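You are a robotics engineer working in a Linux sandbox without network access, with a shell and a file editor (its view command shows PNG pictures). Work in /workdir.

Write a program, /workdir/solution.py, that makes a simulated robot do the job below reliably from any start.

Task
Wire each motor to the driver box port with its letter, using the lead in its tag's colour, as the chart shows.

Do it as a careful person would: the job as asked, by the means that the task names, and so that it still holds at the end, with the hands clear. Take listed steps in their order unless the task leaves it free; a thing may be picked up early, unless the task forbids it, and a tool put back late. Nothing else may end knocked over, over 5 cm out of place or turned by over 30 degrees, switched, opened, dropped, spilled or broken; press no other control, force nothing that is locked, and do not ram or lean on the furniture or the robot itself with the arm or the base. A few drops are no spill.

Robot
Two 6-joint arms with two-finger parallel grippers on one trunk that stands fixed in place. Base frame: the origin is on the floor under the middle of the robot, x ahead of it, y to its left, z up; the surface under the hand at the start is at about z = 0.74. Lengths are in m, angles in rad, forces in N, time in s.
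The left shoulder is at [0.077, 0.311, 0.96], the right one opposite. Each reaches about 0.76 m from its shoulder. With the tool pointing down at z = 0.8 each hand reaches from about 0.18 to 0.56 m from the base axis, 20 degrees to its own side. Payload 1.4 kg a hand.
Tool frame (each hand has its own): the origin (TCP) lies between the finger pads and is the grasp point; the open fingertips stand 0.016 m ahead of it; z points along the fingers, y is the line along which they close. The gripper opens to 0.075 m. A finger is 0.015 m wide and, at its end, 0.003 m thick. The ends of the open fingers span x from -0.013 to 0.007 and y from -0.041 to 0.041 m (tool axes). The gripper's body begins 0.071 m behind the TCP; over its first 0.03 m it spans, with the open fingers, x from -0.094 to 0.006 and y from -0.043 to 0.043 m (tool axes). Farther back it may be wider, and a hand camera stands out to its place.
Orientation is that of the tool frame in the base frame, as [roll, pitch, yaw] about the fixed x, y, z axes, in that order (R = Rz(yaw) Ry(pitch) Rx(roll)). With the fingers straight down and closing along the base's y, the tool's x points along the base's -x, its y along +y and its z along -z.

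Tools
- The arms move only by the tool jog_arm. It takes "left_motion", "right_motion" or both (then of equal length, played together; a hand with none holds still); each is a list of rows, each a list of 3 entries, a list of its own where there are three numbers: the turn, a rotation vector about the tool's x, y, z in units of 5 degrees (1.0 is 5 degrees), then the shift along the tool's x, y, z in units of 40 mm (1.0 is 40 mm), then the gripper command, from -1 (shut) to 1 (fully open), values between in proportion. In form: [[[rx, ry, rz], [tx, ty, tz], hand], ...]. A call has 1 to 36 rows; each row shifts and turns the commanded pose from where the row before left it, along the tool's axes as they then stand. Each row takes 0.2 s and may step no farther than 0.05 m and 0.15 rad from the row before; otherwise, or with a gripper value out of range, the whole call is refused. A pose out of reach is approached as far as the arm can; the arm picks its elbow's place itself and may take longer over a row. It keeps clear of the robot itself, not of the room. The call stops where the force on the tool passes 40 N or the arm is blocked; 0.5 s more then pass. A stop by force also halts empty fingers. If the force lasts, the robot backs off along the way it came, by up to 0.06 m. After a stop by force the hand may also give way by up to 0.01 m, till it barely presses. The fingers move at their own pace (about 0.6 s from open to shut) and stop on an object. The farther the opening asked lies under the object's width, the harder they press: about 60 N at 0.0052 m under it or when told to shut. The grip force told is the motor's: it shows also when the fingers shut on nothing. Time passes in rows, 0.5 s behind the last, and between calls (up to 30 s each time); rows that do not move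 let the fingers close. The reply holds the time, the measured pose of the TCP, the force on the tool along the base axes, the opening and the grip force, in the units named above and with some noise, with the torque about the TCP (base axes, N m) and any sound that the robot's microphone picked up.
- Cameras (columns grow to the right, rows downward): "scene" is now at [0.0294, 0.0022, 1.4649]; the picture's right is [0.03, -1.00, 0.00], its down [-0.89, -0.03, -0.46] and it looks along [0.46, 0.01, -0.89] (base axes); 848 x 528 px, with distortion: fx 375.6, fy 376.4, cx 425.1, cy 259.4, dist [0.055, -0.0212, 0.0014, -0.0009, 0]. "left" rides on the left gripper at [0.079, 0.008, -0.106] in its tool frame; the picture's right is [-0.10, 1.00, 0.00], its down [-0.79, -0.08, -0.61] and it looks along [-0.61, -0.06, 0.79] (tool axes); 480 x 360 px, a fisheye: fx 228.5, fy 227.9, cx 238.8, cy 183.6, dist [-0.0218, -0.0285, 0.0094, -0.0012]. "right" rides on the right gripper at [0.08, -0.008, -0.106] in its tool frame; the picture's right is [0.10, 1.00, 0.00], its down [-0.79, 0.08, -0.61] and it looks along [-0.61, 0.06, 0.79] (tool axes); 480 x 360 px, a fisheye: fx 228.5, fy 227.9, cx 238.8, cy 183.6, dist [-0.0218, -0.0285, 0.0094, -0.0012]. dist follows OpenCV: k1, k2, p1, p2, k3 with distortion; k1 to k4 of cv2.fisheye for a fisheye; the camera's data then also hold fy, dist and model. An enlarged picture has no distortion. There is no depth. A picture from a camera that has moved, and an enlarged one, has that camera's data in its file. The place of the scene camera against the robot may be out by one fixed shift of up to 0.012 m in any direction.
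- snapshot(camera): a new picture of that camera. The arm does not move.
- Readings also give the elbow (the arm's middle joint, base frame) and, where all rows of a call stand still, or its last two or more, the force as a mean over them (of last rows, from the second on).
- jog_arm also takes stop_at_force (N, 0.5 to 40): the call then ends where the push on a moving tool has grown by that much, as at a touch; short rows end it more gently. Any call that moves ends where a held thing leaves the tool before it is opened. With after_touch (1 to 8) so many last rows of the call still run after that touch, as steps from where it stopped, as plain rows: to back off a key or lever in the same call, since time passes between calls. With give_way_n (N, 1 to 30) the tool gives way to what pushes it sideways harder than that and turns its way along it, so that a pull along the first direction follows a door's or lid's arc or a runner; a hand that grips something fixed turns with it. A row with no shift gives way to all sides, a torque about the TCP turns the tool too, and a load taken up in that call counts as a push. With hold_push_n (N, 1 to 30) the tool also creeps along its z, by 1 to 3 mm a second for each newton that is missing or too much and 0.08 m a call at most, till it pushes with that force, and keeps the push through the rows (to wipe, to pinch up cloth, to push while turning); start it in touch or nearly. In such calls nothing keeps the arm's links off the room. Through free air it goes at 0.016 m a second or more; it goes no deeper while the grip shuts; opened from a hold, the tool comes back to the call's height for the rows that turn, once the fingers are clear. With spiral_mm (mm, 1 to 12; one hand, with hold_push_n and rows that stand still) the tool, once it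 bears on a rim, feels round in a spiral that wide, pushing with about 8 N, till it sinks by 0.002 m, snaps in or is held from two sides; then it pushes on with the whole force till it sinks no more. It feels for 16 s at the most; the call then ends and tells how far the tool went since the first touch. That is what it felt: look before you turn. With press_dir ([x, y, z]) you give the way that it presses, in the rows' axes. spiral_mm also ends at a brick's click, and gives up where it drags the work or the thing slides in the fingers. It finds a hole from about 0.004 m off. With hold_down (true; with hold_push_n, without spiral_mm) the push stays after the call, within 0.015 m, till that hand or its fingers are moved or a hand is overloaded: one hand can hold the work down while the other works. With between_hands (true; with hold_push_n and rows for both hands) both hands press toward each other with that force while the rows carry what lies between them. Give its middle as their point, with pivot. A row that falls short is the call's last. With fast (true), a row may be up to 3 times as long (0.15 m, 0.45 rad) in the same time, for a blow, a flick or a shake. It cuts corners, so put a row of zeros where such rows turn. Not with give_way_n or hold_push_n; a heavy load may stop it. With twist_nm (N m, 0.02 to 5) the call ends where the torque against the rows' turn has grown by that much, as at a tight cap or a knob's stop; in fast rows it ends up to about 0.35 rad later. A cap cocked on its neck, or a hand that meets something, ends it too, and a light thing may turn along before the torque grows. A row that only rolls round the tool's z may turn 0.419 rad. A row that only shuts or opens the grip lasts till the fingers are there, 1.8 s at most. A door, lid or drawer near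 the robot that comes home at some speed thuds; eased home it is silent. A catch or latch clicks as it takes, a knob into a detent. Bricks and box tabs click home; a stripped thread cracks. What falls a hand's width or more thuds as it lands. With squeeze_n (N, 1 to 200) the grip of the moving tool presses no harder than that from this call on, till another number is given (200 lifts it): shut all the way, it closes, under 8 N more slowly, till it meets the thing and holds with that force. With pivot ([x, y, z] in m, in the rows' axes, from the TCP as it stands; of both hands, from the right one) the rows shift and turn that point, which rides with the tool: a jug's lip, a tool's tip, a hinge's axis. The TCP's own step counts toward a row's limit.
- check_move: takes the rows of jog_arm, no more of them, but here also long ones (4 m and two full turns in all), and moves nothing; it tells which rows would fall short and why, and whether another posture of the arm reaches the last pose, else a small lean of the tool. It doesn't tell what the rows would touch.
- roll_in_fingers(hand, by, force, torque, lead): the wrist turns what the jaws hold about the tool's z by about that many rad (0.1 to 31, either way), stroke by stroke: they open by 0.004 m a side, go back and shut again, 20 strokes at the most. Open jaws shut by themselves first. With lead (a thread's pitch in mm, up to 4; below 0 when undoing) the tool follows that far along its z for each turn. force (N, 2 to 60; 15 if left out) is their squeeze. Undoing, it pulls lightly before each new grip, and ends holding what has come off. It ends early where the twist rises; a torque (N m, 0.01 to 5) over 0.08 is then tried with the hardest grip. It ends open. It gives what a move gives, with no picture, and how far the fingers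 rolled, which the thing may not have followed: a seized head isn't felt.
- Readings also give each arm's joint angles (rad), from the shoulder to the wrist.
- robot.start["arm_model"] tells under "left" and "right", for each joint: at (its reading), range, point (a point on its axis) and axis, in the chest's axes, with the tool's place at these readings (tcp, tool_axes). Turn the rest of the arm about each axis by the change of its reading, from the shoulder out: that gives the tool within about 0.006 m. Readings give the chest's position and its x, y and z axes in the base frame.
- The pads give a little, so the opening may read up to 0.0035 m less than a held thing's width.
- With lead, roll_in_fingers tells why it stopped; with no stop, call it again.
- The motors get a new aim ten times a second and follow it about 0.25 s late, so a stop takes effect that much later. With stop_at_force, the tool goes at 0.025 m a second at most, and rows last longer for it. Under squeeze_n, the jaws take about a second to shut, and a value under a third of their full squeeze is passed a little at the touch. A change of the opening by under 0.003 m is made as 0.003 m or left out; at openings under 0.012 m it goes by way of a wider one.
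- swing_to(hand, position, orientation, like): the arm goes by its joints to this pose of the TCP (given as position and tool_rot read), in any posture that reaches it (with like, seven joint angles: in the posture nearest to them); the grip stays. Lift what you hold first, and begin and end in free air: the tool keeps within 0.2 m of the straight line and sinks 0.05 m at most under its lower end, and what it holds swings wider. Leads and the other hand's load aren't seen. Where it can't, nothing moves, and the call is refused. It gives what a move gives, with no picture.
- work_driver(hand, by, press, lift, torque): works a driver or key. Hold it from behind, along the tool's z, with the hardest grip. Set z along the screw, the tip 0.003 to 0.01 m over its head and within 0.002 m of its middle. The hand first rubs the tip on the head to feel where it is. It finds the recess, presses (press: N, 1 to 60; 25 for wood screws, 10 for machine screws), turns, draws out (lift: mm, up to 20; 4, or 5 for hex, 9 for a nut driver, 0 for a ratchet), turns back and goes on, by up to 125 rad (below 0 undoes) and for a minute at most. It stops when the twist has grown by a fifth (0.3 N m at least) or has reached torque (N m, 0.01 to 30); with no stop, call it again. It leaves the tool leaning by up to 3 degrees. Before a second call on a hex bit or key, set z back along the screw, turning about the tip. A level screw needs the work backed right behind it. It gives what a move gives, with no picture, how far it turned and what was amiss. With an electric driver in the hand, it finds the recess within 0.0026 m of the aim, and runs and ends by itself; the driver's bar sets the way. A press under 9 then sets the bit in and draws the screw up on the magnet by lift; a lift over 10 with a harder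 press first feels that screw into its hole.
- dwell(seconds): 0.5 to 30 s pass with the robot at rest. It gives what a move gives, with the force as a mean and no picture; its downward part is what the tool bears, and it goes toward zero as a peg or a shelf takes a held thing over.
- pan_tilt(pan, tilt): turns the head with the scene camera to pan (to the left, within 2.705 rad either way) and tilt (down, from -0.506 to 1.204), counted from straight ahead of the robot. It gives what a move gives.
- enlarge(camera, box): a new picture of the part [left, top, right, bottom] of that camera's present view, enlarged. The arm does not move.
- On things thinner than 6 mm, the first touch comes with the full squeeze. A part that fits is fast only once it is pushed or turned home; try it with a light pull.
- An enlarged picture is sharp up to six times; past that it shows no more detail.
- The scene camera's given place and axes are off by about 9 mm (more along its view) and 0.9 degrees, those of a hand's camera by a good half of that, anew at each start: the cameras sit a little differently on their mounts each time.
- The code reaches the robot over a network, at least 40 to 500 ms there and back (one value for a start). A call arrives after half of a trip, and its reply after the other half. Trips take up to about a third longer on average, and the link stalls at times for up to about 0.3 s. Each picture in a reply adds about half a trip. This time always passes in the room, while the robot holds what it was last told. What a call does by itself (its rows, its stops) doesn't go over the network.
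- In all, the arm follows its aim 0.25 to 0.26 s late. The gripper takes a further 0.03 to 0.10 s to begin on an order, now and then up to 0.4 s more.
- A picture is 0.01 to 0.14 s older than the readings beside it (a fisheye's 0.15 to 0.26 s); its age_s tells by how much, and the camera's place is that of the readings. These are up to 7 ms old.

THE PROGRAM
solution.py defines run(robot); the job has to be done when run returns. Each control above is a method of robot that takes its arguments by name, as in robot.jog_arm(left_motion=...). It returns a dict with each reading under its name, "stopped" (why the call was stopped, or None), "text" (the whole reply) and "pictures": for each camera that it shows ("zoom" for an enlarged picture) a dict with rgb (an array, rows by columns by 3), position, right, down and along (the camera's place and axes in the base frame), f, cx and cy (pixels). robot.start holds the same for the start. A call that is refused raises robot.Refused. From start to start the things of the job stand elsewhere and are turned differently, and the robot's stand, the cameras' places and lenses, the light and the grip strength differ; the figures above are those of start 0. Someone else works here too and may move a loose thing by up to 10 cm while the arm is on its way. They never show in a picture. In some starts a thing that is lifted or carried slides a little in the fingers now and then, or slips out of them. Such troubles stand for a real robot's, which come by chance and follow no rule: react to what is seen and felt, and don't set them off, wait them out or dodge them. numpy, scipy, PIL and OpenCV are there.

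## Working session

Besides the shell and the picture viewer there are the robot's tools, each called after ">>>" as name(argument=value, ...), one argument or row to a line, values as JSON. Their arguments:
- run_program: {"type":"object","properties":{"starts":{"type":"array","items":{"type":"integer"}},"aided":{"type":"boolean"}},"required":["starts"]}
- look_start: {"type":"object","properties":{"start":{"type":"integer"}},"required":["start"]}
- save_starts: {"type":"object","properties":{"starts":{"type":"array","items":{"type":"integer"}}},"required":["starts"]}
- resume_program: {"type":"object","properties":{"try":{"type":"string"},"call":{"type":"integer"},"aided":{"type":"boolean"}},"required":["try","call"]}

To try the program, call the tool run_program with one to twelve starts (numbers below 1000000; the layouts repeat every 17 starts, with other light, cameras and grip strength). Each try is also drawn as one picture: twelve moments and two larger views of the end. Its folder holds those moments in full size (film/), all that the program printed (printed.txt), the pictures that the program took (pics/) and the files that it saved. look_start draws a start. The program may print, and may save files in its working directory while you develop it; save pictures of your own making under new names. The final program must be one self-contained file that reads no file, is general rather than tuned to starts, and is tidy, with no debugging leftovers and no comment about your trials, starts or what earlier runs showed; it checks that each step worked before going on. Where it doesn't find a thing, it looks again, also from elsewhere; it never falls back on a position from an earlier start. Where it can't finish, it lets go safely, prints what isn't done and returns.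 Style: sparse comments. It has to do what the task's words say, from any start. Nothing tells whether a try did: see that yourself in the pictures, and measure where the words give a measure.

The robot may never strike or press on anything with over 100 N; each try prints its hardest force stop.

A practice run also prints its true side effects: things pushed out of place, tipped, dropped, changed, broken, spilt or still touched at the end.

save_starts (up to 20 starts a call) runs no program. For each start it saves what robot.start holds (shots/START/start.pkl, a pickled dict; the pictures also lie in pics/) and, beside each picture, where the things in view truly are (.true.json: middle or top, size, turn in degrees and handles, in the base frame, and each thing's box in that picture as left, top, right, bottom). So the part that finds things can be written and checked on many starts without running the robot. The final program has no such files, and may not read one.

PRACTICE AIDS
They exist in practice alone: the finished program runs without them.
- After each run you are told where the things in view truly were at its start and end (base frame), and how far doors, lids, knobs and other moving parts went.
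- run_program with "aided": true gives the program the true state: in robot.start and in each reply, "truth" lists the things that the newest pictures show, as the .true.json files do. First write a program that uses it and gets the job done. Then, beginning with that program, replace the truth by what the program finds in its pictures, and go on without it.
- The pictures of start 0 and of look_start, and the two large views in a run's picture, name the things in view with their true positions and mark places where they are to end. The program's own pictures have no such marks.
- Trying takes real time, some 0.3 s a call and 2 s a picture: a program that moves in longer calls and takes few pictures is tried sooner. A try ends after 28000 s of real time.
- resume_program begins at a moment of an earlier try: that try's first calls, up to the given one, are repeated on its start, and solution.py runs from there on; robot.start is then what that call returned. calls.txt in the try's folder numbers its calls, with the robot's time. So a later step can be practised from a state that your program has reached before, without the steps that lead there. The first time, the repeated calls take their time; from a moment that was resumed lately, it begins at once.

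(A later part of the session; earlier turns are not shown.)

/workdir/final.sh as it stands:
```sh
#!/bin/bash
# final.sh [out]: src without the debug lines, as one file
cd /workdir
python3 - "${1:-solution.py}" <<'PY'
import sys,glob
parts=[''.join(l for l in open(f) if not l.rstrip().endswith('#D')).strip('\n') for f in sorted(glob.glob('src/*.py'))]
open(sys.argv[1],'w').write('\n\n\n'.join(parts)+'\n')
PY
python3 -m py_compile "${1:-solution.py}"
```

>>> run_program(
  starts=[1357,1374],
  aided=true,
)

```text
start 1357: the program ran to its end; ended at 144 s after 106 calls; force stops 0; side effects: none; picture: runs/078_start1357/film.png
truly, at the start (base frame, m): red lead middle [0.467, -0.358, 0.743]; red plug middle [0.544, -0.335, 0.746], turned -62.0 degrees; red plug middle [0.572, -0.388, 0.746], turned -62.0 degrees; yellow lead middle [0.449, 0.45, 0.743]; yellow plug middle [0.552, 0.44, 0.746], turned -113.0 degrees; yellow plug middle [0.529, 0.384, 0.746], turned -113.0 degrees; green lead middle [0.318, -0.424, 0.743]; green plug middle [0.421, -0.431, 0.746], turned -77.0 degrees; green plug middle [0.407, -0.372, 0.747], turned -77.0 degrees; blue lead middle [0.585, 0.286, 0.743]; blue plug middle [0.687, 0.269, 0.746], turned -83.0 degrees; blue plug middle [0.679, 0.329, 0.746], turned -83.0 degrees
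truly, at the end (base frame, m): red lead middle [0.341, 0.067, 0.752]; red plug middle [0.413, 0.066, 0.746], turned -77.0 degrees; red plug middle [0.447, 0.019, 0.776], turned -90.0 degrees; yellow lead middle [0.449, 0.45, 0.743]; yellow plug middle [0.552, 0.44, 0.746], turned -113.0 degrees; yellow plug middle [0.529, 0.384, 0.746], turned -113.0 degrees; green lead middle [0.284, -0.522, 0.743]; green plug middle [0.379, -0.494, 0.746], turned -49.0 degrees; green plug middle [0.344, -0.428, 0.746], turned -48.0 degrees; blue lead middle [0.585, 0.286, 0.743]; blue plug middle [0.687, 0.269, 0.746], turned -83.0 degrees; blue plug middle [0.679, 0.329, 0.746], turned -83.0 degrees
Trying again: the fingers missed the green cable
Not done: motor X is not wired to port X with the red lead.
Not done: motor Y is not wired to port Y with the yellow lead.
Not done: motor Z is not wired to port Z with the green lead.
Not done: motor E is not wired to port E with the blue lead.

start 1374: the program ran to its end; ended at 162 s after 104 calls; force stops 0; side effects: none; picture: runs/078_start1374/film.png
truly, at the start (base frame, m): red lead middle [0.467, -0.358, 0.743]; red plug middle [0.544, -0.335, 0.746], turned -62.0 degrees; red plug middle [0.572, -0.388, 0.746], turned -62.0 degrees; yellow lead middle [0.449, 0.45, 0.743]; yellow plug middle [0.552, 0.44, 0.746], turned -113.0 degrees; yellow plug middle [0.529, 0.384, 0.746], turned -113.0 degrees; green lead middle [0.318, -0.424, 0.743]; green plug middle [0.421, -0.431, 0.746], turned -77.0 degrees; green plug middle [0.407, -0.372, 0.747], turned -77.0 degrees; blue lead middle [0.585, 0.286, 0.743]; blue plug middle [0.687, 0.269, 0.746], turned -83.0 degrees; blue plug middle [0.679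, 0.329, 0.746], turned -83.0 degrees
truly, at the end (base frame, m): red lead middle [0.341, 0.067, 0.751]; red plug middle [0.413, 0.067, 0.746], turned -77.0 degrees; red plug middle [0.447, 0.019, 0.776], turned -90.0 degrees; yellow lead middle [0.449, 0.45, 0.743]; yellow plug middle [0.552, 0.44, 0.746], turned -113.0 degrees; yellow plug middle [0.529, 0.384, 0.746], turned -113.0 degrees; green lead middle [0.305, -0.532, 0.743]; green plug middle [0.387, -0.484, 0.746], turned -35.0 degrees; green plug middle [0.351, -0.432, 0.746], turned -39.0 degrees; blue lead middle [0.585, 0.286, 0.743]; blue plug middle [0.687, 0.269, 0.746], turned -83.0 degrees; blue plug middle [0.679, 0.329, 0.746], turned -83.0 degrees
Trying again: the fingers missed the green cable
Not done: motor X is not wired to port X with the red lead.
Not done: motor Y is not wired to port Y with the yellow lead.
Not done: motor Z is not wired to port Z with the green lead.
Not done: motor E is not wired to port E with the blue lead.
```

```bash
cd /workdir && grep -h "CARRY\|TOW\|SETB\|NUDGE\| cable\|gripped" runs/078*/log.txt | cut -c1-110 | head -40
```

```text
[20 22s] TOW green right [-181.9 -464.7   16. ] [180.   15.  170.2] [-176.  -490.5   57.8] [-172.     3.1 -179
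[22 29s]  cable [ 5.  12.4  2. ]
[28 39s]  gripped 0.0 [-1.6 -0.2 -6.7] [-0.1 -0.1 -0.2] 6.1
[28 39s] SETBACK the fingers missed the green cable 
[39 46s] TOW green right [-198.3 -455.8   16. ] [180.   15.  130.7] [-191.5 -482.1   60.8] [-166.5    9.3  142
[41 54s]  cable [8.5 7.5 2. ]
[45 64s]  gripped 0.0025 [-2.4  1.2 -1.9] [-0.4 -0.1 -0. ] 23.6
[52 71s] CARRY red right None [  84.7 -334.9    6.5] [ 0.   0.  26.4] [  84.7 -334.9   55. ] [ 0.   0.  26.4] 
[70 98s] CARRY red right 0.019 [-130.1 -157.7    6.5] [  0.    0.  -34.1] [-130.1 -157.7   55. ] [  0.    0.  
[20 25s] TOW green right [-183.3 -464.3   16. ] [180.   15.  167.9] [-177.2 -480.5   58.1] [-171.6    3.3  175
[22 33s]  cable [ 6.2 14.   2. ]
[26 42s]  gripped 0.0 [ -8.   -0.7 -31.4] [-0.1  0.2  0.1] 42.0
[26 42s] SETBACK the fingers missed the green cable 
[38 52s] TOW green right [-201.3 -451.5   16. ] [180.   15.  121.2] [-189.9 -473.7   61.1] [-165.9   11.1  133
[40 62s]  cable [10.   5.9  2. ]
[44 71s]  gripped 0.0026 [-2.4  2.3 -2.3] [-0.6 -0.4 -0.2] 23.1
[51 79s] CARRY red right None [  84.7 -335.1    6.5] [ 0.  0. 27.] [  84.7 -335.1   55. ] [ 0.  0. 27.] [  40.
[68 109s] CARRY red right 0.019 [-114.6 -151.8    6.5] [  0.    0.  -28.7] [-114.6 -151.8   55. ] [  0.    0. 
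```

```bash
cd /workdir && ./final.sh && grep -n "note(\|#D\|REC\|LIMIT\|STRICT\|checkpoint\|truth\| open(" solution.py; awk 'length>120{print FNR": "length}' solution.py; cp solution.py tmp/final_079.py; rm -rf tmp/src_079; cp -r src tmp/src_079; diff tmp/final_076.py solution.py | grep "^>"
```

```text
>         self.plugs, self.points, self.failed_grips = [], np.zeros((0, 3)), []
>         """Tows that can be made, best first, leaving out the grips that have just failed."""
>         tried, found = lead.failed_grips[-3:], []
>         lead.failed_grips.append(grip)
>         lead.misses, lead.failed_grips = 0, []
```

>>> run_program(
  starts=[1377,1378,1380,1381,1382,1383,1384,1385,1386,1387,1388,1389],
)

```text
start 1377: the program ran to its end; ended at 575 s after 363 calls; force stops 0; side effects: none; picture: runs/079_start1377/film.png
truly, at the start (base frame, m): red lead middle [0.499, -0.289, 0.743]; red plug middle [0.603, -0.268, 0.746], turned -101.0 degrees; red plug middle [0.591, -0.327, 0.746], turned -101.0 degrees; yellow lead middle [0.294, 0.44, 0.743]; yellow plug middle [0.398, 0.441, 0.746], turned -106.0 degrees; yellow plug middle [0.381, 0.383, 0.746], turned -106.0 degrees; green lead middle [0.346, -0.424, 0.743]; green plug middle [0.449, -0.434, 0.746], turned -79.0 degrees; green plug middle [0.437, -0.376, 0.746], turned -79.0 degrees; blue lead middle [0.473, 0.343, 0.743]; blue plug middle [0.576, 0.326, 0.746], turned -116.0 degrees
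truly, at the end (base frame, m): red lead middle [0.362, 0.116, 0.759]; red plug middle [0.447, 0.22, 0.776], turned -90.0 degrees; red plug middle [0.447, 0.019, 0.776], turned -90.0 degrees; yellow lead middle [0.35, 0.099, 0.759]; yellow plug middle [0.447, 0.142, 0.776], turned -90.0 degrees; yellow plug middle [0.447, 0.057, 0.776], turned -90.0 degrees; green lead middle [0.35, -0.1, 0.759]; green plug middle [0.447, -0.142, 0.776], turned -90.0 degrees; green plug middle [0.447, -0.057, 0.776], turned -90.0 degrees; blue lead middle [0.362, -0.12, 0.759]; blue plug middle [0.447, -0.22, 0.776], turned -90.0 degrees; blue plug middle [0.447, -0.019, 0.776], turned -90.0 degrees

start 1378: the program ran to its end; ended at 481 s after 359 calls; force stops 0; side effects: none; picture: runs/079_start1378/film.png
truly, at the start (base frame, m): red lead middle [0.463, -0.404, 0.743]; red plug middle [0.54, -0.335, 0.746], turned -65.0 degrees; red plug middle [0.565, -0.389, 0.746], turned -65.0 degrees; yellow lead middle [0.264, 0.36, 0.742]; yellow plug middle [0.356, 0.408, 0.746], turned -79.0 degrees; yellow plug middle [0.367, 0.349, 0.746], turned -79.0 degrees; green lead middle [0.306, -0.51, 0.743]; green plug middle [0.409, -0.5, 0.746], turned -68.0 degrees; green plug middle [0.386, -0.444, 0.747], turned -68.0 degrees; blue lead middle [0.46, 0.27, 0.743]; blue plug middle [0.564, 0.264, 0.746], turned -76.0 degrees; blue plug middle [0.55, 0.322, 0.746], turned -76.0 degrees
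truly, at the end (base frame, m): red lead middle [0.362, 0.068, 0.759]; red plug middle [0.447, 0.17, 0.776], turned -90.0 degrees; red plug middle [0.447, -0.031, 0.776], turned -90.0 degrees; yellow lead middle [0.35, 0.05, 0.759]; yellow plug middle [0.447, 0.092, 0.776], turned -90.0 degrees; yellow plug middle [0.447, 0.007, 0.776], turned -90.0 degrees; green lead middle [0.35, -0.149, 0.759]; green plug middle [0.447, -0.192, 0.776], turned -90.0 degrees; green plug middle [0.447, -0.107, 0.776], turned -90.0 degrees; blue lead middle [0.362, -0.17, 0.759]; blue plug middle [0.447, -0.27, 0.776], turned -90.0 degrees; blue plug middle [0.447, -0.069, 0.776], turned -90.0 degrees

start 1380: the program ran to its end; ended at 557 s after 365 calls; force stops 0; side effects: none; picture: runs/079_start1380/film.png
truly, at the start (base frame, m): red lead middle [0.491, -0.382, 0.743]; red plug middle [0.577, -0.437, 0.746], turned -109.0 degrees; yellow lead middle [0.421, 0.331, 0.743]; yellow plug middle [0.517, 0.37, 0.746], turned -85.0 degrees; yellow plug middle [0.522, 0.31, 0.746], turned -85.0 degrees; green lead middle [0.406, -0.524, 0.743]; green plug middle [0.508, -0.537, 0.746], turned -81.0 degrees; green plug middle [0.498, -0.478, 0.746], turned -81.0 degrees; blue lead middle [0.562, 0.197, 0.743]; blue plug middle [0.623, 0.11, 0.746], turned -120.0 degrees; blue plug middle [0.654, 0.161, 0.746], turned -120.0 degrees
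truly, at the end (base frame, m): red lead middle [0.412, 0.016, 0.759]; red plug middle [0.497, 0.12, 0.776], turned -90.0 degrees; red plug middle [0.497, -0.081, 0.776], turned -90.0 degrees; yellow lead middle [0.4, -0.001, 0.759]; yellow plug middle [0.497, 0.042, 0.776], turned -90.0 degrees; yellow plug middle [0.497, -0.043, 0.776], turned -90.0 degrees; green lead middle [0.4, -0.2, 0.759]; green plug middle [0.497, -0.242, 0.776], turned -90.0 degrees; green plug middle [0.497, -0.157, 0.776], turned -90.0 degrees; blue lead middle [0.413, -0.214, 0.759]; blue plug middle [0.497, -0.32, 0.776], turned -90.0 degrees; blue plug middle [0.497, -0.119, 0.776], turned -90.0 degrees

start 1381: the program ran to its end; ended at 469 s after 354 calls; force stops 0; side effects: none; picture: runs/079_start1381/film.png
truly, at the start (base frame, m): red lead middle [0.578, -0.357, 0.743]; red plug middle [0.673, -0.317, 0.746], turned -84.0 degrees; red plug middle [0.68, -0.377, 0.746], turned -84.0 degrees; yellow lead middle [0.272, 0.385, 0.743]; yellow plug middle [0.372, 0.414, 0.746], turned -91.0 degrees; yellow plug middle [0.371, 0.354, 0.746], turned -91.0 degrees; green lead middle [0.404, -0.54, 0.743]; green plug middle [0.507, -0.535, 0.746], turned -70.0 degrees; green plug middle [0.487, -0.478, 0.746], turned -70.0 degrees; blue lead middle [0.43, 0.307, 0.743]; blue plug middle [0.536, 0.304, 0.746], turned -114.0 degrees
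truly, at the end (base frame, m): red lead middle [0.362, 0.069, 0.759]; red plug middle [0.447, 0.17, 0.776], turned -90.0 degrees; red plug middle [0.447, -0.031, 0.776], turned -90.0 degrees; yellow lead middle [0.35, 0.049, 0.759]; yellow plug middle [0.447, 0.092, 0.776], turned -90.0 degrees; yellow plug middle [0.447, 0.007, 0.776], turned -90.0 degrees; green lead middle [0.35, -0.149, 0.759]; green plug middle [0.447, -0.192, 0.776], turned -90.0 degrees; green plug middle [0.447, -0.107, 0.776], turned -90.0 degrees; blue lead middle [0.362, -0.172, 0.758]; blue plug middle [0.447, -0.27, 0.776], turned -90.0 degrees; blue plug middle [0.447, -0.069, 0.776], turned -90.0 degrees

start 1382: the program ran to its end; ended at 480 s after 371 calls; force stops 0; side effects: none; picture: runs/079_start1382/film.png
truly, at the start (base frame, m): red lead middle [0.615, -0.292, 0.743]; red plug middle [0.705, -0.337, 0.746], turned -104.0 degrees; yellow lead middle [0.446, 0.443, 0.743]; yellow plug middle [0.537, 0.492, 0.746], turned -79.0 degrees; yellow plug middle [0.549, 0.433, 0.746], turned -79.0 degrees; green lead middle [0.342, -0.455, 0.743]; green plug middle [0.443, -0.43, 0.746], turned -59.0 degrees; green plug middle [0.412, -0.379, 0.746], turned -59.0 degrees; blue lead middle [0.61, 0.38, 0.743]; blue plug middle [0.681, 0.306, 0.746], turned -121.0 degrees; blue plug middle [0.712, 0.358, 0.746], turned -121.0 degrees
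truly, at the end (base frame, m): red lead middle [0.412, 0.117, 0.759]; red plug middle [0.497, 0.22, 0.776], turned -90.0 degrees; red plug middle [0.497, 0.02, 0.776], turned -93.0 degrees; yellow lead middle [0.4, 0.099, 0.759]; yellow plug middle [0.497, 0.142, 0.776], turned -90.0 degrees; yellow plug middle [0.497, 0.057, 0.776], turned -90.0 degrees; green lead middle [0.4, -0.099, 0.759]; green plug middle [0.497, -0.142, 0.776], turned -90.0 degrees; green plug middle [0.497, -0.057, 0.776], turned -90.0 degrees; blue lead middle [0.412, -0.12, 0.759]; blue plug middle [0.497, -0.22, 0.776], turned -90.0 degrees; blue plug middle [0.497, -0.019, 0.776], turned -90.0 degrees

start 1383: the program ran to its end; ended at 683 s after 428 calls; force stops 0; side effects: none; picture: runs/079_start1383/film.png
truly, at the start (base frame, m): red lead middle [0.512, -0.297, 0.744]; red plug middle [0.609, -0.266, 0.746], turned -89.0 degrees; red plug middle [0.613, -0.318, 0.746], turned -85.0 degrees; yellow lead middle [0.446, 0.399, 0.743]; yellow plug middle [0.526, 0.465, 0.746], turned -68.0 degrees; yellow plug middle [0.549, 0.409, 0.746], turned -68.0 degrees; green lead middle [0.484, -0.358, 0.744]; green plug middle [0.556, -0.432, 0.746], turned -119.0 degrees; green plug middle [0.586, -0.379, 0.747], turned -118.0 degrees; blue lead middle [0.558, 0.284, 0.743]; blue plug middle [0.664, 0.265, 0.746], turned -75.0 degrees; blue plug middle [0.649, 0.322, 0.746], turned -75.0 degrees
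truly, at the end (base frame, m): red lead middle [0.412, 0.119, 0.759]; red plug middle [0.497, 0.22, 0.776], turned -90.0 degrees; red plug middle [0.497, 0.019, 0.776], turned -90.0 degrees; yellow lead middle [0.4, 0.1, 0.759]; yellow plug middle [0.497, 0.142, 0.776], turned -90.0 degrees; yellow plug middle [0.497, 0.057, 0.776], turned -90.0 degrees; green lead middle [0.4, -0.099, 0.759]; green plug middle [0.497, -0.142, 0.776], turned -90.0 degrees; green plug middle [0.497, -0.057, 0.776], turned -90.0 degrees; blue lead middle [0.412, -0.113, 0.759]; blue plug middle [0.496, -0.219, 0.776], turned -92.0 degrees; blue plug middle [0.497, -0.019, 0.776], turned -90.0 degrees

start 1384: the program ran to its end; ended at 548 s after 368 calls; force stops 0; side effects: none; picture: runs/079_start1384/film.png
truly, at the start (base frame, m): red lead middle [0.573, -0.321, 0.743]; red plug middle [0.676, -0.314, 0.746], turned -103.0 degrees; red plug middle [0.663, -0.373, 0.746], turned -103.0 degrees; yellow lead middle [0.412, 0.503, 0.743]; yellow plug middle [0.512, 0.474, 0.746], turned -123.0 degrees; yellow plug middle [0.479, 0.424, 0.746], turned -123.0 degrees; green lead middle [0.424, -0.5, 0.743]; green plug middle [0.524, -0.474, 0.746], turned -59.0 degrees; green plug middle [0.493, -0.423, 0.746], turned -59.0 degrees; blue lead middle [0.58, 0.343, 0.743]; blue plug middle [0.677, 0.308, 0.746], turned -93.0 degrees; blue plug middle [0.681, 0.368, 0.746], turned -93.0 degrees
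truly, at the end (base frame, m): red lead middle [0.411, 0.117, 0.759]; red plug middle [0.496, 0.219, 0.776], turned -87.0 degrees; red plug middle [0.497, 0.019, 0.776], turned -90.0 degrees; yellow lead middle [0.4, 0.1, 0.759]; yellow plug middle [0.497, 0.142, 0.776], turned -90.0 degrees; yellow plug middle [0.496, 0.057, 0.776], turned -90.0 degrees; green lead middle [0.4, -0.1, 0.759]; green plug middle [0.497, -0.142, 0.776], turned -90.0 degrees; green plug middle [0.497, -0.057, 0.776], turned -90.0 degrees; blue lead middle [0.412, -0.12, 0.759]; blue plug middle [0.497, -0.22, 0.776], turned -90.0 degrees; blue plug middle [0.497, -0.019, 0.776], turned -90.0 degrees

start 1385: the program ran to its end; ended at 580 s after 389 calls; force stops 0; side effects: none; picture: runs/079_start1385/film.png
truly, at the start (base frame, m): red lead middle [0.395, -0.217, 0.743]; red plug middle [0.493, -0.183, 0.746], turned -87.0 degrees; red plug middle [0.496, -0.243, 0.746], turned -87.0 degrees; yellow lead middle [0.443, 0.468, 0.743]; yellow plug middle [0.512, 0.545, 0.746], turned -59.0 degrees; yellow plug middle [0.544, 0.494, 0.746], turned -59.0 degrees; green lead middle [0.357, -0.35, 0.743]; green plug middle [0.452, -0.389, 0.746], turned -95.0 degrees; green plug middle [0.458, -0.329, 0.746], turned -95.0 degrees; blue lead middle [0.583, 0.383, 0.743]; blue plug middle [0.689, 0.382, 0.746], turned -69.0 degrees; blue plug middle [0.667, 0.438, 0.746], turned -69.0 degrees
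truly, at the end (base frame, m): red lead middle [0.362, 0.219, 0.759]; red plug middle [0.447, 0.32, 0.776], turned -90.0 degrees; red plug middle [0.447, 0.119, 0.776], turned -91.0 degrees; yellow lead middle [0.35, 0.201, 0.759]; yellow plug middle [0.447, 0.242, 0.776], turned -90.0 degrees; yellow plug middle [0.447, 0.157, 0.776], turned -90.0 degrees; green lead middle [0.35, 0.0, 0.759]; green plug middle [0.447, -0.042, 0.776], turned -90.0 degrees; green plug middle [0.447, 0.043, 0.776], turned -90.0 degrees; blue lead middle [0.362, -0.017, 0.759]; blue plug middle [0.447, -0.12, 0.776], turned -90.0 degrees; blue plug middle [0.447, 0.081, 0.776], turned -90.0 degrees

start 1386: the program ran to its end; ended at 489 s after 391 calls; force stops 0; side effects: none; picture: runs/079_start1386/film.png
truly, at the start (base frame, m): red lead middle [0.594, -0.165, 0.743]; red plug middle [0.686, -0.107, 0.746], turned -100.0 degrees; red plug middle [0.676, -0.166, 0.746], turned -100.0 degrees; yellow lead middle [0.316, 0.508, 0.742]; yellow plug middle [0.419, 0.515, 0.746], turned -104.0 degrees; yellow plug middle [0.405, 0.456, 0.746], turned -104.0 degrees; green lead middle [0.397, -0.348, 0.743]; green plug middle [0.5, -0.341, 0.746], turned -70.0 degrees; green plug middle [0.479, -0.285, 0.746], turned -70.0 degrees; blue lead middle [0.411, 0.404, 0.743]; blue plug middle [0.514, 0.403, 0.746], turned -74.0 degrees; blue plug middle [0.497, 0.461, 0.746], turned -74.0 degrees
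truly, at the end (base frame, m): red lead middle [0.417, 0.207, 0.759]; red plug middle [0.497, 0.32, 0.776], turned -90.0 degrees; red plug middle [0.497, 0.119, 0.776], turned -91.0 degrees; yellow lead middle [0.4, 0.199, 0.759]; yellow plug middle [0.497, 0.242, 0.776], turned -90.0 degrees; yellow plug middle [0.497, 0.157, 0.776], turned -90.0 degrees; green lead middle [0.4, 0.0, 0.759]; green plug middle [0.497, -0.042, 0.776], turned -90.0 degrees; green plug middle [0.497, 0.043, 0.776], turned -90.0 degrees; blue lead middle [0.412, -0.02, 0.758]; blue plug middle [0.497, -0.12, 0.776], turned -90.0 degrees; blue plug middle [0.497, 0.081, 0.776], turned -90.0 degrees

start 1387: the program ran to its end; ended at 724 s after 475 calls; force stops 0; side effects: none; picture: runs/079_start1387/film.png
truly, at the start (base frame, m): red lead middle [0.567, -0.348, 0.743]; red plug middle [0.663, -0.306, 0.746], turned -119.0 degrees; red plug middle [0.633, -0.358, 0.746], turned -119.0 degrees; yellow lead middle [0.41, 0.277, 0.743]; yellow plug middle [0.493, 0.341, 0.746], turned -70.0 degrees; yellow plug middle [0.514, 0.284, 0.746], turned -70.0 degrees; green lead middle [0.464, -0.456, 0.743]; green plug middle [0.522, -0.541, 0.746], turned -129.0 degrees; green plug middle [0.56, -0.494, 0.746], turned -129.0 degrees; blue lead middle [0.511, 0.161, 0.744]; blue plug middle [0.563, 0.072, 0.746], turned -88.0 degrees; blue plug middle [0.561, 0.132, 0.746], turned -88.0 degrees
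truly, at the end (base frame, m): red lead middle [0.368, 0.005, 0.759]; red plug middle [0.447, 0.12, 0.776], turned -90.0 degrees; red plug middle [0.447, -0.081, 0.776], turned -90.0 degrees; yellow lead middle [0.35, 0.001, 0.759]; yellow plug middle [0.447, 0.042, 0.776], turned -90.0 degrees; yellow plug middle [0.447, -0.043, 0.776], turned -90.0 degrees; green lead middle [0.35, -0.201, 0.759]; green plug middle [0.447, -0.242, 0.776], turned -90.0 degrees; green plug middle [0.447, -0.157, 0.776], turned -90.0 degrees; blue lead middle [0.376, -0.2, 0.76]; blue plug middle [0.447, -0.32, 0.776], turned -90.0 degrees; blue plug middle [0.447, -0.12, 0.776], turned -88.0 degrees

start 1388: the program ran to its end; ended at 507 s after 375 calls; force stops 0; side effects: none; picture: runs/079_start1388/film.png
truly, at the start (base frame, m): red lead middle [0.496, -0.357, 0.743]; red plug middle [0.578, -0.304, 0.746], turned -64.0 degrees; red plug middle [0.604, -0.358, 0.746], turned -64.0 degrees; yellow lead middle [0.351, 0.483, 0.743]; yellow plug middle [0.455, 0.479, 0.746], turned -109.0 degrees; yellow plug middle [0.436, 0.423, 0.746], turned -109.0 degrees; green lead middle [0.349, -0.415, 0.743]; green plug middle [0.444, -0.456, 0.746], turned -96.0 degrees; green plug middle [0.45, -0.396, 0.746], turned -96.0 degrees; blue lead middle [0.421, 0.322, 0.743]; blue plug middle [0.525, 0.316, 0.746], turned -76.0 degrees; blue plug middle [0.511, 0.375, 0.746], turned -76.0 degrees
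truly, at the end (base frame, m): red lead middle [0.363, 0.123, 0.759]; red plug middle [0.447, 0.219, 0.776], turned -89.0 degrees; red plug middle [0.447, 0.019, 0.776], turned -90.0 degrees; yellow lead middle [0.35, 0.099, 0.759]; yellow plug middle [0.447, 0.142, 0.776], turned -90.0 degrees; yellow plug middle [0.447, 0.057, 0.776], turned -90.0 degrees; green lead middle [0.35, -0.1, 0.759]; green plug middle [0.447, -0.142, 0.776], turned -90.0 degrees; green plug middle [0.447, -0.057, 0.776], turned -90.0 degrees; blue lead middle [0.362, -0.12, 0.759]; blue plug middle [0.447, -0.22, 0.776], turned -90.0 degrees; blue plug middle [0.447, -0.019, 0.776], turned -90.0 degrees

start 1389: the program ran to its end; ended at 480 s after 399 calls; force stops 0; side effects: none; picture: runs/079_start1389/film.png
truly, at the start (base frame, m): red lead middle [0.491, -0.299, 0.743]; red plug middle [0.596, -0.307, 0.746], turned -116.0 degrees; red plug middle [0.57, -0.361, 0.746], turned -116.0 degrees; yellow lead middle [0.277, 0.458, 0.743]; yellow plug middle [0.38, 0.455, 0.746], turned -109.0 degrees; yellow plug middle [0.361, 0.398, 0.746], turned -109.0 degrees; green lead middle [0.32, -0.417, 0.743]; green plug middle [0.399, -0.483, 0.746], turned -113.0 degrees; green plug middle [0.422, -0.428, 0.746], turned -113.0 degrees; blue lead middle [0.581, 0.28, 0.743]; blue plug middle [0.675, 0.236, 0.746], turned -98.0 degrees
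truly, at the end (base frame, m): red lead middle [0.363, 0.115, 0.757]; red plug middle [0.447, 0.22, 0.776], turned -90.0 degrees; red plug middle [0.447, 0.019, 0.776], turned -90.0 degrees; yellow lead middle [0.35, 0.099, 0.759]; yellow plug middle [0.447, 0.142, 0.776], turned -90.0 degrees; yellow plug middle [0.447, 0.057, 0.776], turned -90.0 degrees; green lead middle [0.35, -0.1, 0.759]; green plug middle [0.447, -0.142, 0.776], turned -90.0 degrees; green plug middle [0.447, -0.057, 0.776], turned -90.0 degrees; blue lead middle [0.362, -0.12, 0.759]; blue plug middle [0.447, -0.22, 0.776], turned -90.0 degrees; blue plug middle [0.447, -0.019, 0.776], turned -89.0 degrees
```

```bash
cd /workdir && cmp solution.py tmp/final_079.py && echo same; wc solution.py; grep -n "open(\|pickle\|json\|truth" solution.py | head
```

```text
same
 1878 11514 95010 solution.py
1284:        return self.first_open(lead, plug, ways, leans)
1286:    def first_open(self, lead, plug, ways, leans):
1323:        return self.first_open(top, plug, ways, CARRYING_LEANS)
```

>>> run_program(
  starts=[1390,1391,1392,1393,1413,1400,1404,1408,500011,612345,777002,900006],
)

```text
start 1390: the program ran to its end; ended at 434 s after 372 calls; force stops 0; side effects: none; picture: runs/080_start1390/film.png
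truly, at the start (base frame, m): red lead middle [0.447, -0.259, 0.744]; red plug middle [0.554, -0.269, 0.746], turned -120.0 degrees; red plug middle [0.523, -0.321, 0.746], turned -120.0 degrees; yellow lead middle [0.373, 0.372, 0.743]; yellow plug middle [0.476, 0.377, 0.746], turned -104.0 degrees; yellow plug middle [0.461, 0.319, 0.746], turned -104.0 degrees; green lead middle [0.425, -0.487, 0.743]; green plug middle [0.526, -0.465, 0.746], turned -61.0 degrees; green plug middle [0.497, -0.413, 0.746], turned -61.0 degrees; blue lead middle [0.591, 0.332, 0.743]; blue plug middle [0.683, 0.283, 0.746], turned -101.0 degrees; blue plug middle [0.695, 0.342, 0.746], turned -101.0 degrees
truly, at the end (base frame, m): red lead middle [0.363, 0.113, 0.76]; red plug middle [0.447, 0.22, 0.776], turned -90.0 degrees; red plug middle [0.447, 0.019, 0.776], turned -91.0 degrees; yellow lead middle [0.35, 0.098, 0.759]; yellow plug middle [0.447, 0.142, 0.776], turned -90.0 degrees; yellow plug middle [0.447, 0.057, 0.776], turned -90.0 degrees; green lead middle [0.35, -0.099, 0.759]; green plug middle [0.447, -0.142, 0.776], turned -90.0 degrees; green plug middle [0.447, -0.057, 0.776], turned -90.0 degrees; blue lead middle [0.362, -0.12, 0.759]; blue plug middle [0.447, -0.22, 0.776], turned -90.0 degrees; blue plug middle [0.447, -0.019, 0.776], turned -89.0 degrees

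start 1391: the program ran to its end; ended at 498 s after 390 calls; force stops 0; side effects: none; picture: runs/080_start1391/film.png
truly, at the start (base frame, m): red lead middle [0.467, -0.358, 0.743]; red plug middle [0.544, -0.335, 0.746], turned -62.0 degrees; red plug middle [0.572, -0.388, 0.746], turned -62.0 degrees; yellow lead middle [0.449, 0.45, 0.743]; yellow plug middle [0.552, 0.44, 0.746], turned -113.0 degrees; yellow plug middle [0.529, 0.384, 0.746], turned -113.0 degrees; green lead middle [0.318, -0.424, 0.743]; green plug middle [0.421, -0.431, 0.746], turned -77.0 degrees; green plug middle [0.407, -0.372, 0.747], turned -77.0 degrees; blue lead middle [0.585, 0.286, 0.743]; blue plug middle [0.687, 0.269, 0.746], turned -83.0 degrees; blue plug middle [0.679, 0.329, 0.746], turned -83.0 degrees
truly, at the end (base frame, m): red lead middle [0.366, 0.131, 0.759]; red plug middle [0.447, 0.22, 0.776], turned -90.0 degrees; red plug middle [0.447, 0.019, 0.776], turned -90.0 degrees; yellow lead middle [0.35, 0.1, 0.759]; yellow plug middle [0.447, 0.142, 0.776], turned -90.0 degrees; yellow plug middle [0.447, 0.057, 0.776], turned -90.0 degrees; green lead middle [0.35, -0.1, 0.759]; green plug middle [0.447, -0.142, 0.776], turned -90.0 degrees; green plug middle [0.446, -0.057, 0.776], turned -90.0 degrees; blue lead middle [0.362, -0.12, 0.759]; blue plug middle [0.447, -0.22, 0.776], turned -90.0 degrees; blue plug middle [0.447, -0.019, 0.776], turned -90.0 degrees

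start 1392: the program ran to its end; ended at 580 s after 448 calls; force stops 0; side effects: none; picture: runs/080_start1392/film.png
truly, at the start (base frame, m): red lead middle [0.537, -0.317, 0.744]; red plug middle [0.613, -0.248, 0.746], turned -64.0 degrees; red plug middle [0.639, -0.302, 0.746], turned -64.0 degrees; yellow lead middle [0.436, 0.363, 0.743]; yellow plug middle [0.54, 0.366, 0.746], turned -105.0 degrees; yellow plug middle [0.524, 0.308, 0.746], turned -105.0 degrees; green lead middle [0.485, -0.355, 0.743]; green plug middle [0.586, -0.373, 0.746], turned -83.0 degrees; green plug middle [0.579, -0.313, 0.746], turned -83.0 degrees; blue lead middle [0.566, 0.351, 0.745]; blue plug middle [0.667, 0.321, 0.746], turned -84.0 degrees; blue plug middle [0.66, 0.381, 0.746], turned -84.0 degrees
truly, at the end (base frame, m): red lead middle [0.412, 0.119, 0.759]; red plug middle [0.497, 0.22, 0.776], turned -90.0 degrees; red plug middle [0.497, 0.019, 0.776], turned -90.0 degrees; yellow lead middle [0.4, 0.098, 0.759]; yellow plug middle [0.497, 0.142, 0.776], turned -90.0 degrees; yellow plug middle [0.497, 0.057, 0.776], turned -90.0 degrees; green lead middle [0.4, -0.099, 0.759]; green plug middle [0.497, -0.142, 0.776], turned -90.0 degrees; green plug middle [0.497, -0.057, 0.776], turned -90.0 degrees; blue lead middle [0.412, -0.116, 0.758]; blue plug middle [0.497, -0.22, 0.776], turned -90.0 degrees; blue plug middle [0.497, -0.019, 0.776], turned -90.0 degrees

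start 1393: the program ran to its end; ended at 610 s after 472 calls; force stops 0; side effects: none; picture: runs/080_start1393/film.png
truly, at the start (base frame, m): red lead middle [0.499, -0.329, 0.744]; red plug middle [0.607, -0.307, 0.746], turned -116.0 degrees; red plug middle [0.58, -0.361, 0.746], turned -116.0 degrees; yellow lead middle [0.362, 0.322, 0.744]; yellow plug middle [0.464, 0.32, 0.746], turned -108.0 degrees; yellow plug middle [0.448, 0.263, 0.747], turned -110.0 degrees; green lead middle [0.485, -0.4, 0.743]; green plug middle [0.559, -0.472, 0.746], turned -118.0 degrees; green plug middle [0.586, -0.419, 0.746], turned -118.0 degrees; blue lead middle [0.431, 0.287, 0.743]; blue plug middle [0.516, 0.229, 0.746], turned -107.0 degrees; blue plug middle [0.535, 0.286, 0.746], turned -108.0 degrees
truly, at the end (base frame, m): red lead middle [0.366, 0.059, 0.759]; red plug middle [0.447, 0.17, 0.776], turned -90.0 degrees; red plug middle [0.447, -0.03, 0.776], turned -92.0 degrees; yellow lead middle [0.35, 0.049, 0.759]; yellow plug middle [0.447, 0.092, 0.776], turned -90.0 degrees; yellow plug middle [0.447, 0.007, 0.776], turned -90.0 degrees; green lead middle [0.35, -0.149, 0.759]; green plug middle [0.447, -0.192, 0.776], turned -90.0 degrees; green plug middle [0.447, -0.107, 0.776], turned -90.0 degrees; blue lead middle [0.362, -0.169, 0.759]; blue plug middle [0.447, -0.27, 0.776], turned -90.0 degrees; blue plug middle [0.447, -0.069, 0.776], turned -90.0 degrees

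start 1413: the program ran to its end; ended at 691 s after 445 calls; force stops 0; side effects: none; picture: runs/080_start1413/film.png
truly, at the start (base frame, m): red lead middle [0.566, -0.311, 0.743]; red plug middle [0.669, -0.287, 0.746], turned -127.0 degrees; red plug middle [0.632, -0.335, 0.746], turned -127.0 degrees; yellow lead middle [0.421, 0.391, 0.743]; yellow plug middle [0.522, 0.414, 0.746], turned -94.0 degrees; yellow plug middle [0.518, 0.354, 0.746], turned -94.0 degrees; green lead middle [0.365, -0.513, 0.743]; green plug middle [0.463, -0.478, 0.746], turned -53.0 degrees; green plug middle [0.427, -0.43, 0.746], turned -53.0 degrees; blue lead middle [0.398, 0.274, 0.743]; blue plug middle [0.497, 0.245, 0.746], turned -89.0 degrees; blue plug middle [0.497, 0.305, 0.746], turned -89.0 degrees
truly, at the end (base frame, m): red lead middle [0.367, 0.056, 0.759]; red plug middle [0.447, 0.17, 0.776], turned -90.0 degrees; red plug middle [0.447, -0.031, 0.776], turned -91.0 degrees; yellow lead middle [0.35, 0.05, 0.759]; yellow plug middle [0.447, 0.092, 0.776], turned -90.0 degrees; yellow plug middle [0.447, 0.007, 0.776], turned -90.0 degrees; green lead middle [0.35, -0.149, 0.759]; green plug middle [0.447, -0.192, 0.776], turned -90.0 degrees; green plug middle [0.447, -0.107, 0.776], turned -90.0 degrees; blue lead middle [0.362, -0.17, 0.759]; blue plug middle [0.447, -0.27, 0.776], turned -90.0 degrees; blue plug middle [0.447, -0.069, 0.776], turned -90.0 degrees

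start 1400: the program ran to its end; ended at 579 s after 464 calls; force stops 0; side effects: none; picture: runs/080_start1400/film.png
truly, at the start (base frame, m): red lead middle [0.512, -0.297, 0.744]; red plug middle [0.609, -0.266, 0.746], turned -89.0 degrees; red plug middle [0.613, -0.318, 0.746], turned -85.0 degrees; yellow lead middle [0.446, 0.399, 0.743]; yellow plug middle [0.526, 0.465, 0.746], turned -68.0 degrees; yellow plug middle [0.549, 0.409, 0.746], turned -68.0 degrees; green lead middle [0.484, -0.358, 0.744]; green plug middle [0.556, -0.432, 0.746], turned -119.0 degrees; green plug middle [0.586, -0.379, 0.747], turned -118.0 degrees; blue lead middle [0.558, 0.284, 0.743]; blue plug middle [0.664, 0.265, 0.746], turned -75.0 degrees; blue plug middle [0.649, 0.322, 0.746], turned -75.0 degrees
truly, at the end (base frame, m): red lead middle [0.412, 0.119, 0.759]; red plug middle [0.497, 0.22, 0.776], turned -90.0 degrees; red plug middle [0.497, 0.019, 0.776], turned -90.0 degrees; yellow lead middle [0.4, 0.099, 0.759]; yellow plug middle [0.497, 0.142, 0.776], turned -90.0 degrees; yellow plug middle [0.497, 0.057, 0.776], turned -90.0 degrees; green lead middle [0.4, -0.099, 0.759]; green plug middle [0.497, -0.142, 0.776], turned -90.0 degrees; green plug middle [0.497, -0.057, 0.776], turned -90.0 degrees; blue lead middle [0.413, -0.114, 0.759]; blue plug middle [0.497, -0.22, 0.776], turned -90.0 degrees; blue plug middle [0.497, -0.019, 0.776], turned -90.0 degrees

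start 1404: the program ran to its end; ended at 708 s after 542 calls; force stops 0; side effects: none; picture: runs/080_start1404/film.png
truly, at the start (base frame, m): red lead middle [0.567, -0.348, 0.743]; red plug middle [0.663, -0.306, 0.746], turned -119.0 degrees; red plug middle [0.633, -0.358, 0.746], turned -119.0 degrees; yellow lead middle [0.41, 0.277, 0.743]; yellow plug middle [0.493, 0.341, 0.746], turned -70.0 degrees; yellow plug middle [0.514, 0.284, 0.746], turned -70.0 degrees; green lead middle [0.464, -0.456, 0.743]; green plug middle [0.522, -0.541, 0.746], turned -129.0 degrees; green plug middle [0.56, -0.494, 0.746], turned -129.0 degrees; blue lead middle [0.511, 0.161, 0.744]; blue plug middle [0.563, 0.072, 0.746], turned -88.0 degrees; blue plug middle [0.561, 0.132, 0.746], turned -88.0 degrees
truly, at the end (base frame, m): red lead middle [0.368, 0.005, 0.759]; red plug middle [0.447, 0.12, 0.776], turned -90.0 degrees; red plug middle [0.447, -0.081, 0.776], turned -90.0 degrees; yellow lead middle [0.35, -0.002, 0.759]; yellow plug middle [0.447, 0.042, 0.776], turned -89.0 degrees; yellow plug middle [0.447, -0.043, 0.776], turned -90.0 degrees; green lead middle [0.35, -0.201, 0.759]; green plug middle [0.447, -0.242, 0.776], turned -90.0 degrees; green plug middle [0.447, -0.157, 0.776], turned -90.0 degrees; blue lead middle [0.376, -0.199, 0.76]; blue plug middle [0.447, -0.32, 0.776], turned -90.0 degrees; blue plug middle [0.447, -0.119, 0.776], turned -89.0 degrees

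start 1408: the program ran to its end; ended at 513 s after 462 calls; force stops 0; side effects: none; picture: runs/080_start1408/film.png
truly, at the start (base frame, m): red lead middle [0.467, -0.358, 0.743]; red plug middle [0.544, -0.335, 0.746], turned -62.0 degrees; red plug middle [0.572, -0.388, 0.746], turned -62.0 degrees; yellow lead middle [0.449, 0.45, 0.743]; yellow plug middle [0.552, 0.44, 0.746], turned -113.0 degrees; yellow plug middle [0.529, 0.384, 0.746], turned -113.0 degrees; green lead middle [0.318, -0.424, 0.743]; green plug middle [0.421, -0.431, 0.746], turned -77.0 degrees; green plug middle [0.407, -0.372, 0.747], turned -77.0 degrees; blue lead middle [0.585, 0.286, 0.743]; blue plug middle [0.687, 0.269, 0.746], turned -83.0 degrees; blue plug middle [0.679, 0.329, 0.746], turned -83.0 degrees
truly, at the end (base frame, m): red lead middle [0.366, 0.131, 0.759]; red plug middle [0.447, 0.22, 0.776], turned -90.0 degrees; red plug middle [0.447, 0.019, 0.776], turned -90.0 degrees; yellow lead middle [0.35, 0.1, 0.759]; yellow plug middle [0.447, 0.142, 0.776], turned -90.0 degrees; yellow plug middle [0.447, 0.057, 0.776], turned -90.0 degrees; green lead middle [0.35, -0.099, 0.759]; green plug middle [0.447, -0.142, 0.776], turned -90.0 degrees; green plug middle [0.447, -0.057, 0.776], turned -90.0 degrees; blue lead middle [0.362, -0.12, 0.759]; blue plug middle [0.447, -0.22, 0.776], turned -90.0 degrees; blue plug middle [0.447, -0.02, 0.776], turned -89.0 degrees

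start 500011: the program ran to its end; ended at 439 s after 379 calls; force stops 0; side effects: none; picture: runs/080_start500011/film.png
truly, at the start (base frame, m): red lead middle [0.573, -0.321, 0.743]; red plug middle [0.676, -0.314, 0.746], turned -103.0 degrees; red plug middle [0.663, -0.372, 0.746], turned -103.0 degrees; yellow lead middle [0.412, 0.503, 0.743]; yellow plug middle [0.511, 0.475, 0.746], turned -123.0 degrees; yellow plug middle [0.479, 0.424, 0.746], turned -123.0 degrees; green lead middle [0.425, -0.499, 0.743]; green plug middle [0.524, -0.473, 0.746], turned -59.0 degrees; green plug middle [0.493, -0.422, 0.746], turned -59.0 degrees; blue lead middle [0.58, 0.344, 0.743]; blue plug middle [0.677, 0.309, 0.746], turned -93.0 degrees; blue plug middle [0.68, 0.369, 0.746], turned -93.0 degrees
truly, at the end (base frame, m): red lead middle [0.412, 0.119, 0.759]; red plug middle [0.497, 0.22, 0.776], turned -90.0 degrees; red plug middle [0.497, 0.019, 0.776], turned -91.0 degrees; yellow lead middle [0.4, 0.099, 0.759]; yellow plug middle [0.497, 0.142, 0.776], turned -90.0 degrees; yellow plug middle [0.497, 0.057, 0.776], turned -90.0 degrees; green lead middle [0.4, -0.099, 0.759]; green plug middle [0.497, -0.142, 0.776], turned -90.0 degrees; green plug middle [0.497, -0.057, 0.776], turned -90.0 degrees; blue lead middle [0.412, -0.12, 0.759]; blue plug middle [0.497, -0.22, 0.776], turned -90.0 degrees; blue plug middle [0.497, -0.019, 0.776], turned -90.0 degrees

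start 612345: the program ran to its end; ended at 480 s after 399 calls; force stops 0; side effects: none; picture: runs/080_start612345/film.png
truly, at the start (base frame, m): red lead middle [0.615, -0.292, 0.743]; red plug middle [0.705, -0.337, 0.746], turned -104.0 degrees; yellow lead middle [0.446, 0.443, 0.743]; yellow plug middle [0.537, 0.492, 0.746], turned -79.0 degrees; yellow plug middle [0.549, 0.433, 0.746], turned -79.0 degrees; green lead middle [0.342, -0.455, 0.743]; green plug middle [0.443, -0.43, 0.746], turned -59.0 degrees; green plug middle [0.412, -0.379, 0.746], turned -59.0 degrees; blue lead middle [0.61, 0.38, 0.743]; blue plug middle [0.681, 0.306, 0.746], turned -121.0 degrees; blue plug middle [0.712, 0.358, 0.746], turned -121.0 degrees
truly, at the end (base frame, m): red lead middle [0.413, 0.114, 0.758]; red plug middle [0.497, 0.22, 0.776], turned -90.0 degrees; red plug middle [0.497, 0.019, 0.776], turned -90.0 degrees; yellow lead middle [0.4, 0.099, 0.759]; yellow plug middle [0.497, 0.142, 0.776], turned -90.0 degrees; yellow plug middle [0.497, 0.057, 0.776], turned -90.0 degrees; green lead middle [0.4, -0.099, 0.758]; green plug middle [0.497, -0.142, 0.776], turned -90.0 degrees; green plug middle [0.497, -0.057, 0.775], turned -90.0 degrees; blue lead middle [0.412, -0.121, 0.759]; blue plug middle [0.497, -0.22, 0.776], turned -90.0 degrees; blue plug middle [0.497, -0.019, 0.776], turned -90.0 degrees

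start 777002: the program ran to its end; ended at 479 s after 387 calls; force stops 0; side effects: none; picture: runs/080_start777002/film.png
truly, at the start (base frame, m): red lead middle [0.499, -0.289, 0.743]; red plug middle [0.603, -0.268, 0.746], turned -101.0 degrees; red plug middle [0.591, -0.327, 0.746], turned -101.0 degrees; yellow lead middle [0.294, 0.44, 0.743]; yellow plug middle [0.398, 0.441, 0.746], turned -106.0 degrees; yellow plug middle [0.381, 0.383, 0.746], turned -106.0 degrees; green lead middle [0.346, -0.424, 0.743]; green plug middle [0.449, -0.434, 0.746], turned -79.0 degrees; green plug middle [0.437, -0.376, 0.746], turned -79.0 degrees; blue lead middle [0.473, 0.343, 0.743]; blue plug middle [0.549, 0.272, 0.746], turned -116.0 degrees; blue plug middle [0.576, 0.326, 0.746], turned -116.0 degrees
truly, at the end (base frame, m): red lead middle [0.362, 0.116, 0.759]; red plug middle [0.447, 0.22, 0.776], turned -90.0 degrees; red plug middle [0.447, 0.019, 0.776], turned -90.0 degrees; yellow lead middle [0.35, 0.099, 0.759]; yellow plug middle [0.447, 0.142, 0.776], turned -90.0 degrees; yellow plug middle [0.447, 0.057, 0.776], turned -90.0 degrees; green lead middle [0.35, -0.099, 0.759]; green plug middle [0.447, -0.142, 0.776], turned -90.0 degrees; green plug middle [0.447, -0.057, 0.776], turned -90.0 degrees; blue lead middle [0.362, -0.12, 0.759]; blue plug middle [0.447, -0.22, 0.776], turned -90.0 degrees; blue plug middle [0.447, -0.019, 0.776], turned -90.0 degrees

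start 900006: the program ran to its end; ended at 442 s after 394 calls; force stops 0; side effects: none; picture: runs/080_start900006/film.png
truly, at the start (base frame, m): red lead middle [0.594, -0.165, 0.743]; red plug middle [0.686, -0.107, 0.746], turned -100.0 degrees; red plug middle [0.676, -0.166, 0.746], turned -100.0 degrees; yellow lead middle [0.316, 0.508, 0.742]; yellow plug middle [0.419, 0.515, 0.746], turned -104.0 degrees; yellow plug middle [0.405, 0.456, 0.746], turned -104.0 degrees; green lead middle [0.397, -0.348, 0.743]; green plug middle [0.5, -0.341, 0.746], turned -70.0 degrees; green plug middle [0.479, -0.285, 0.746], turned -70.0 degrees; blue lead middle [0.411, 0.404, 0.743]; blue plug middle [0.514, 0.403, 0.746], turned -74.0 degrees; blue plug middle [0.497, 0.461, 0.746], turned -74.0 degrees
truly, at the end (base frame, m): red lead middle [0.416, 0.208, 0.759]; red plug middle [0.497, 0.32, 0.776], turned -90.0 degrees; red plug middle [0.497, 0.119, 0.776], turned -91.0 degrees; yellow lead middle [0.4, 0.2, 0.759]; yellow plug middle [0.497, 0.242, 0.776], turned -90.0 degrees; yellow plug middle [0.497, 0.157, 0.776], turned -90.0 degrees; green lead middle [0.4, 0.001, 0.759]; green plug middle [0.497, -0.042, 0.776], turned -90.0 degrees; green plug middle [0.497, 0.043, 0.776], turned -90.0 degrees; blue lead middle [0.412, -0.02, 0.759]; blue plug middle [0.497, -0.12, 0.776], turned -90.0 degrees; blue plug middle [0.497, 0.081, 0.776], turned -90.0 degrees
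```

```bash
cd /workdir; for d in runs/080_start*; do echo "== $d"; cat $d/printed.txt | cut -c1-220 | head -12; done; cmp solution.py tmp/final_079.py && echo same; ls runs/080_start1393 runs/080_start1393/film
```

```text
== runs/080_start1390
== runs/080_start1391
== runs/080_start1392
== runs/080_start1393
== runs/080_start1400
== runs/080_start1404
== runs/080_start1408
== runs/080_start1413
== runs/080_start500011
== runs/080_start612345
== runs/080_start777002
== runs/080_start900006
same
runs/080_start1393:
calls.txt
film
film.png
pics
printed.txt
solution.py

runs/080_start1393/film:
00_0s.png
01_25s.png
02_60s.png
03_84s.png
04_111s.png
05_140s.png
06_194s.png
07_246s.png
08_310s.png
09_386s.png
10_508s.png
11_610s.png
```

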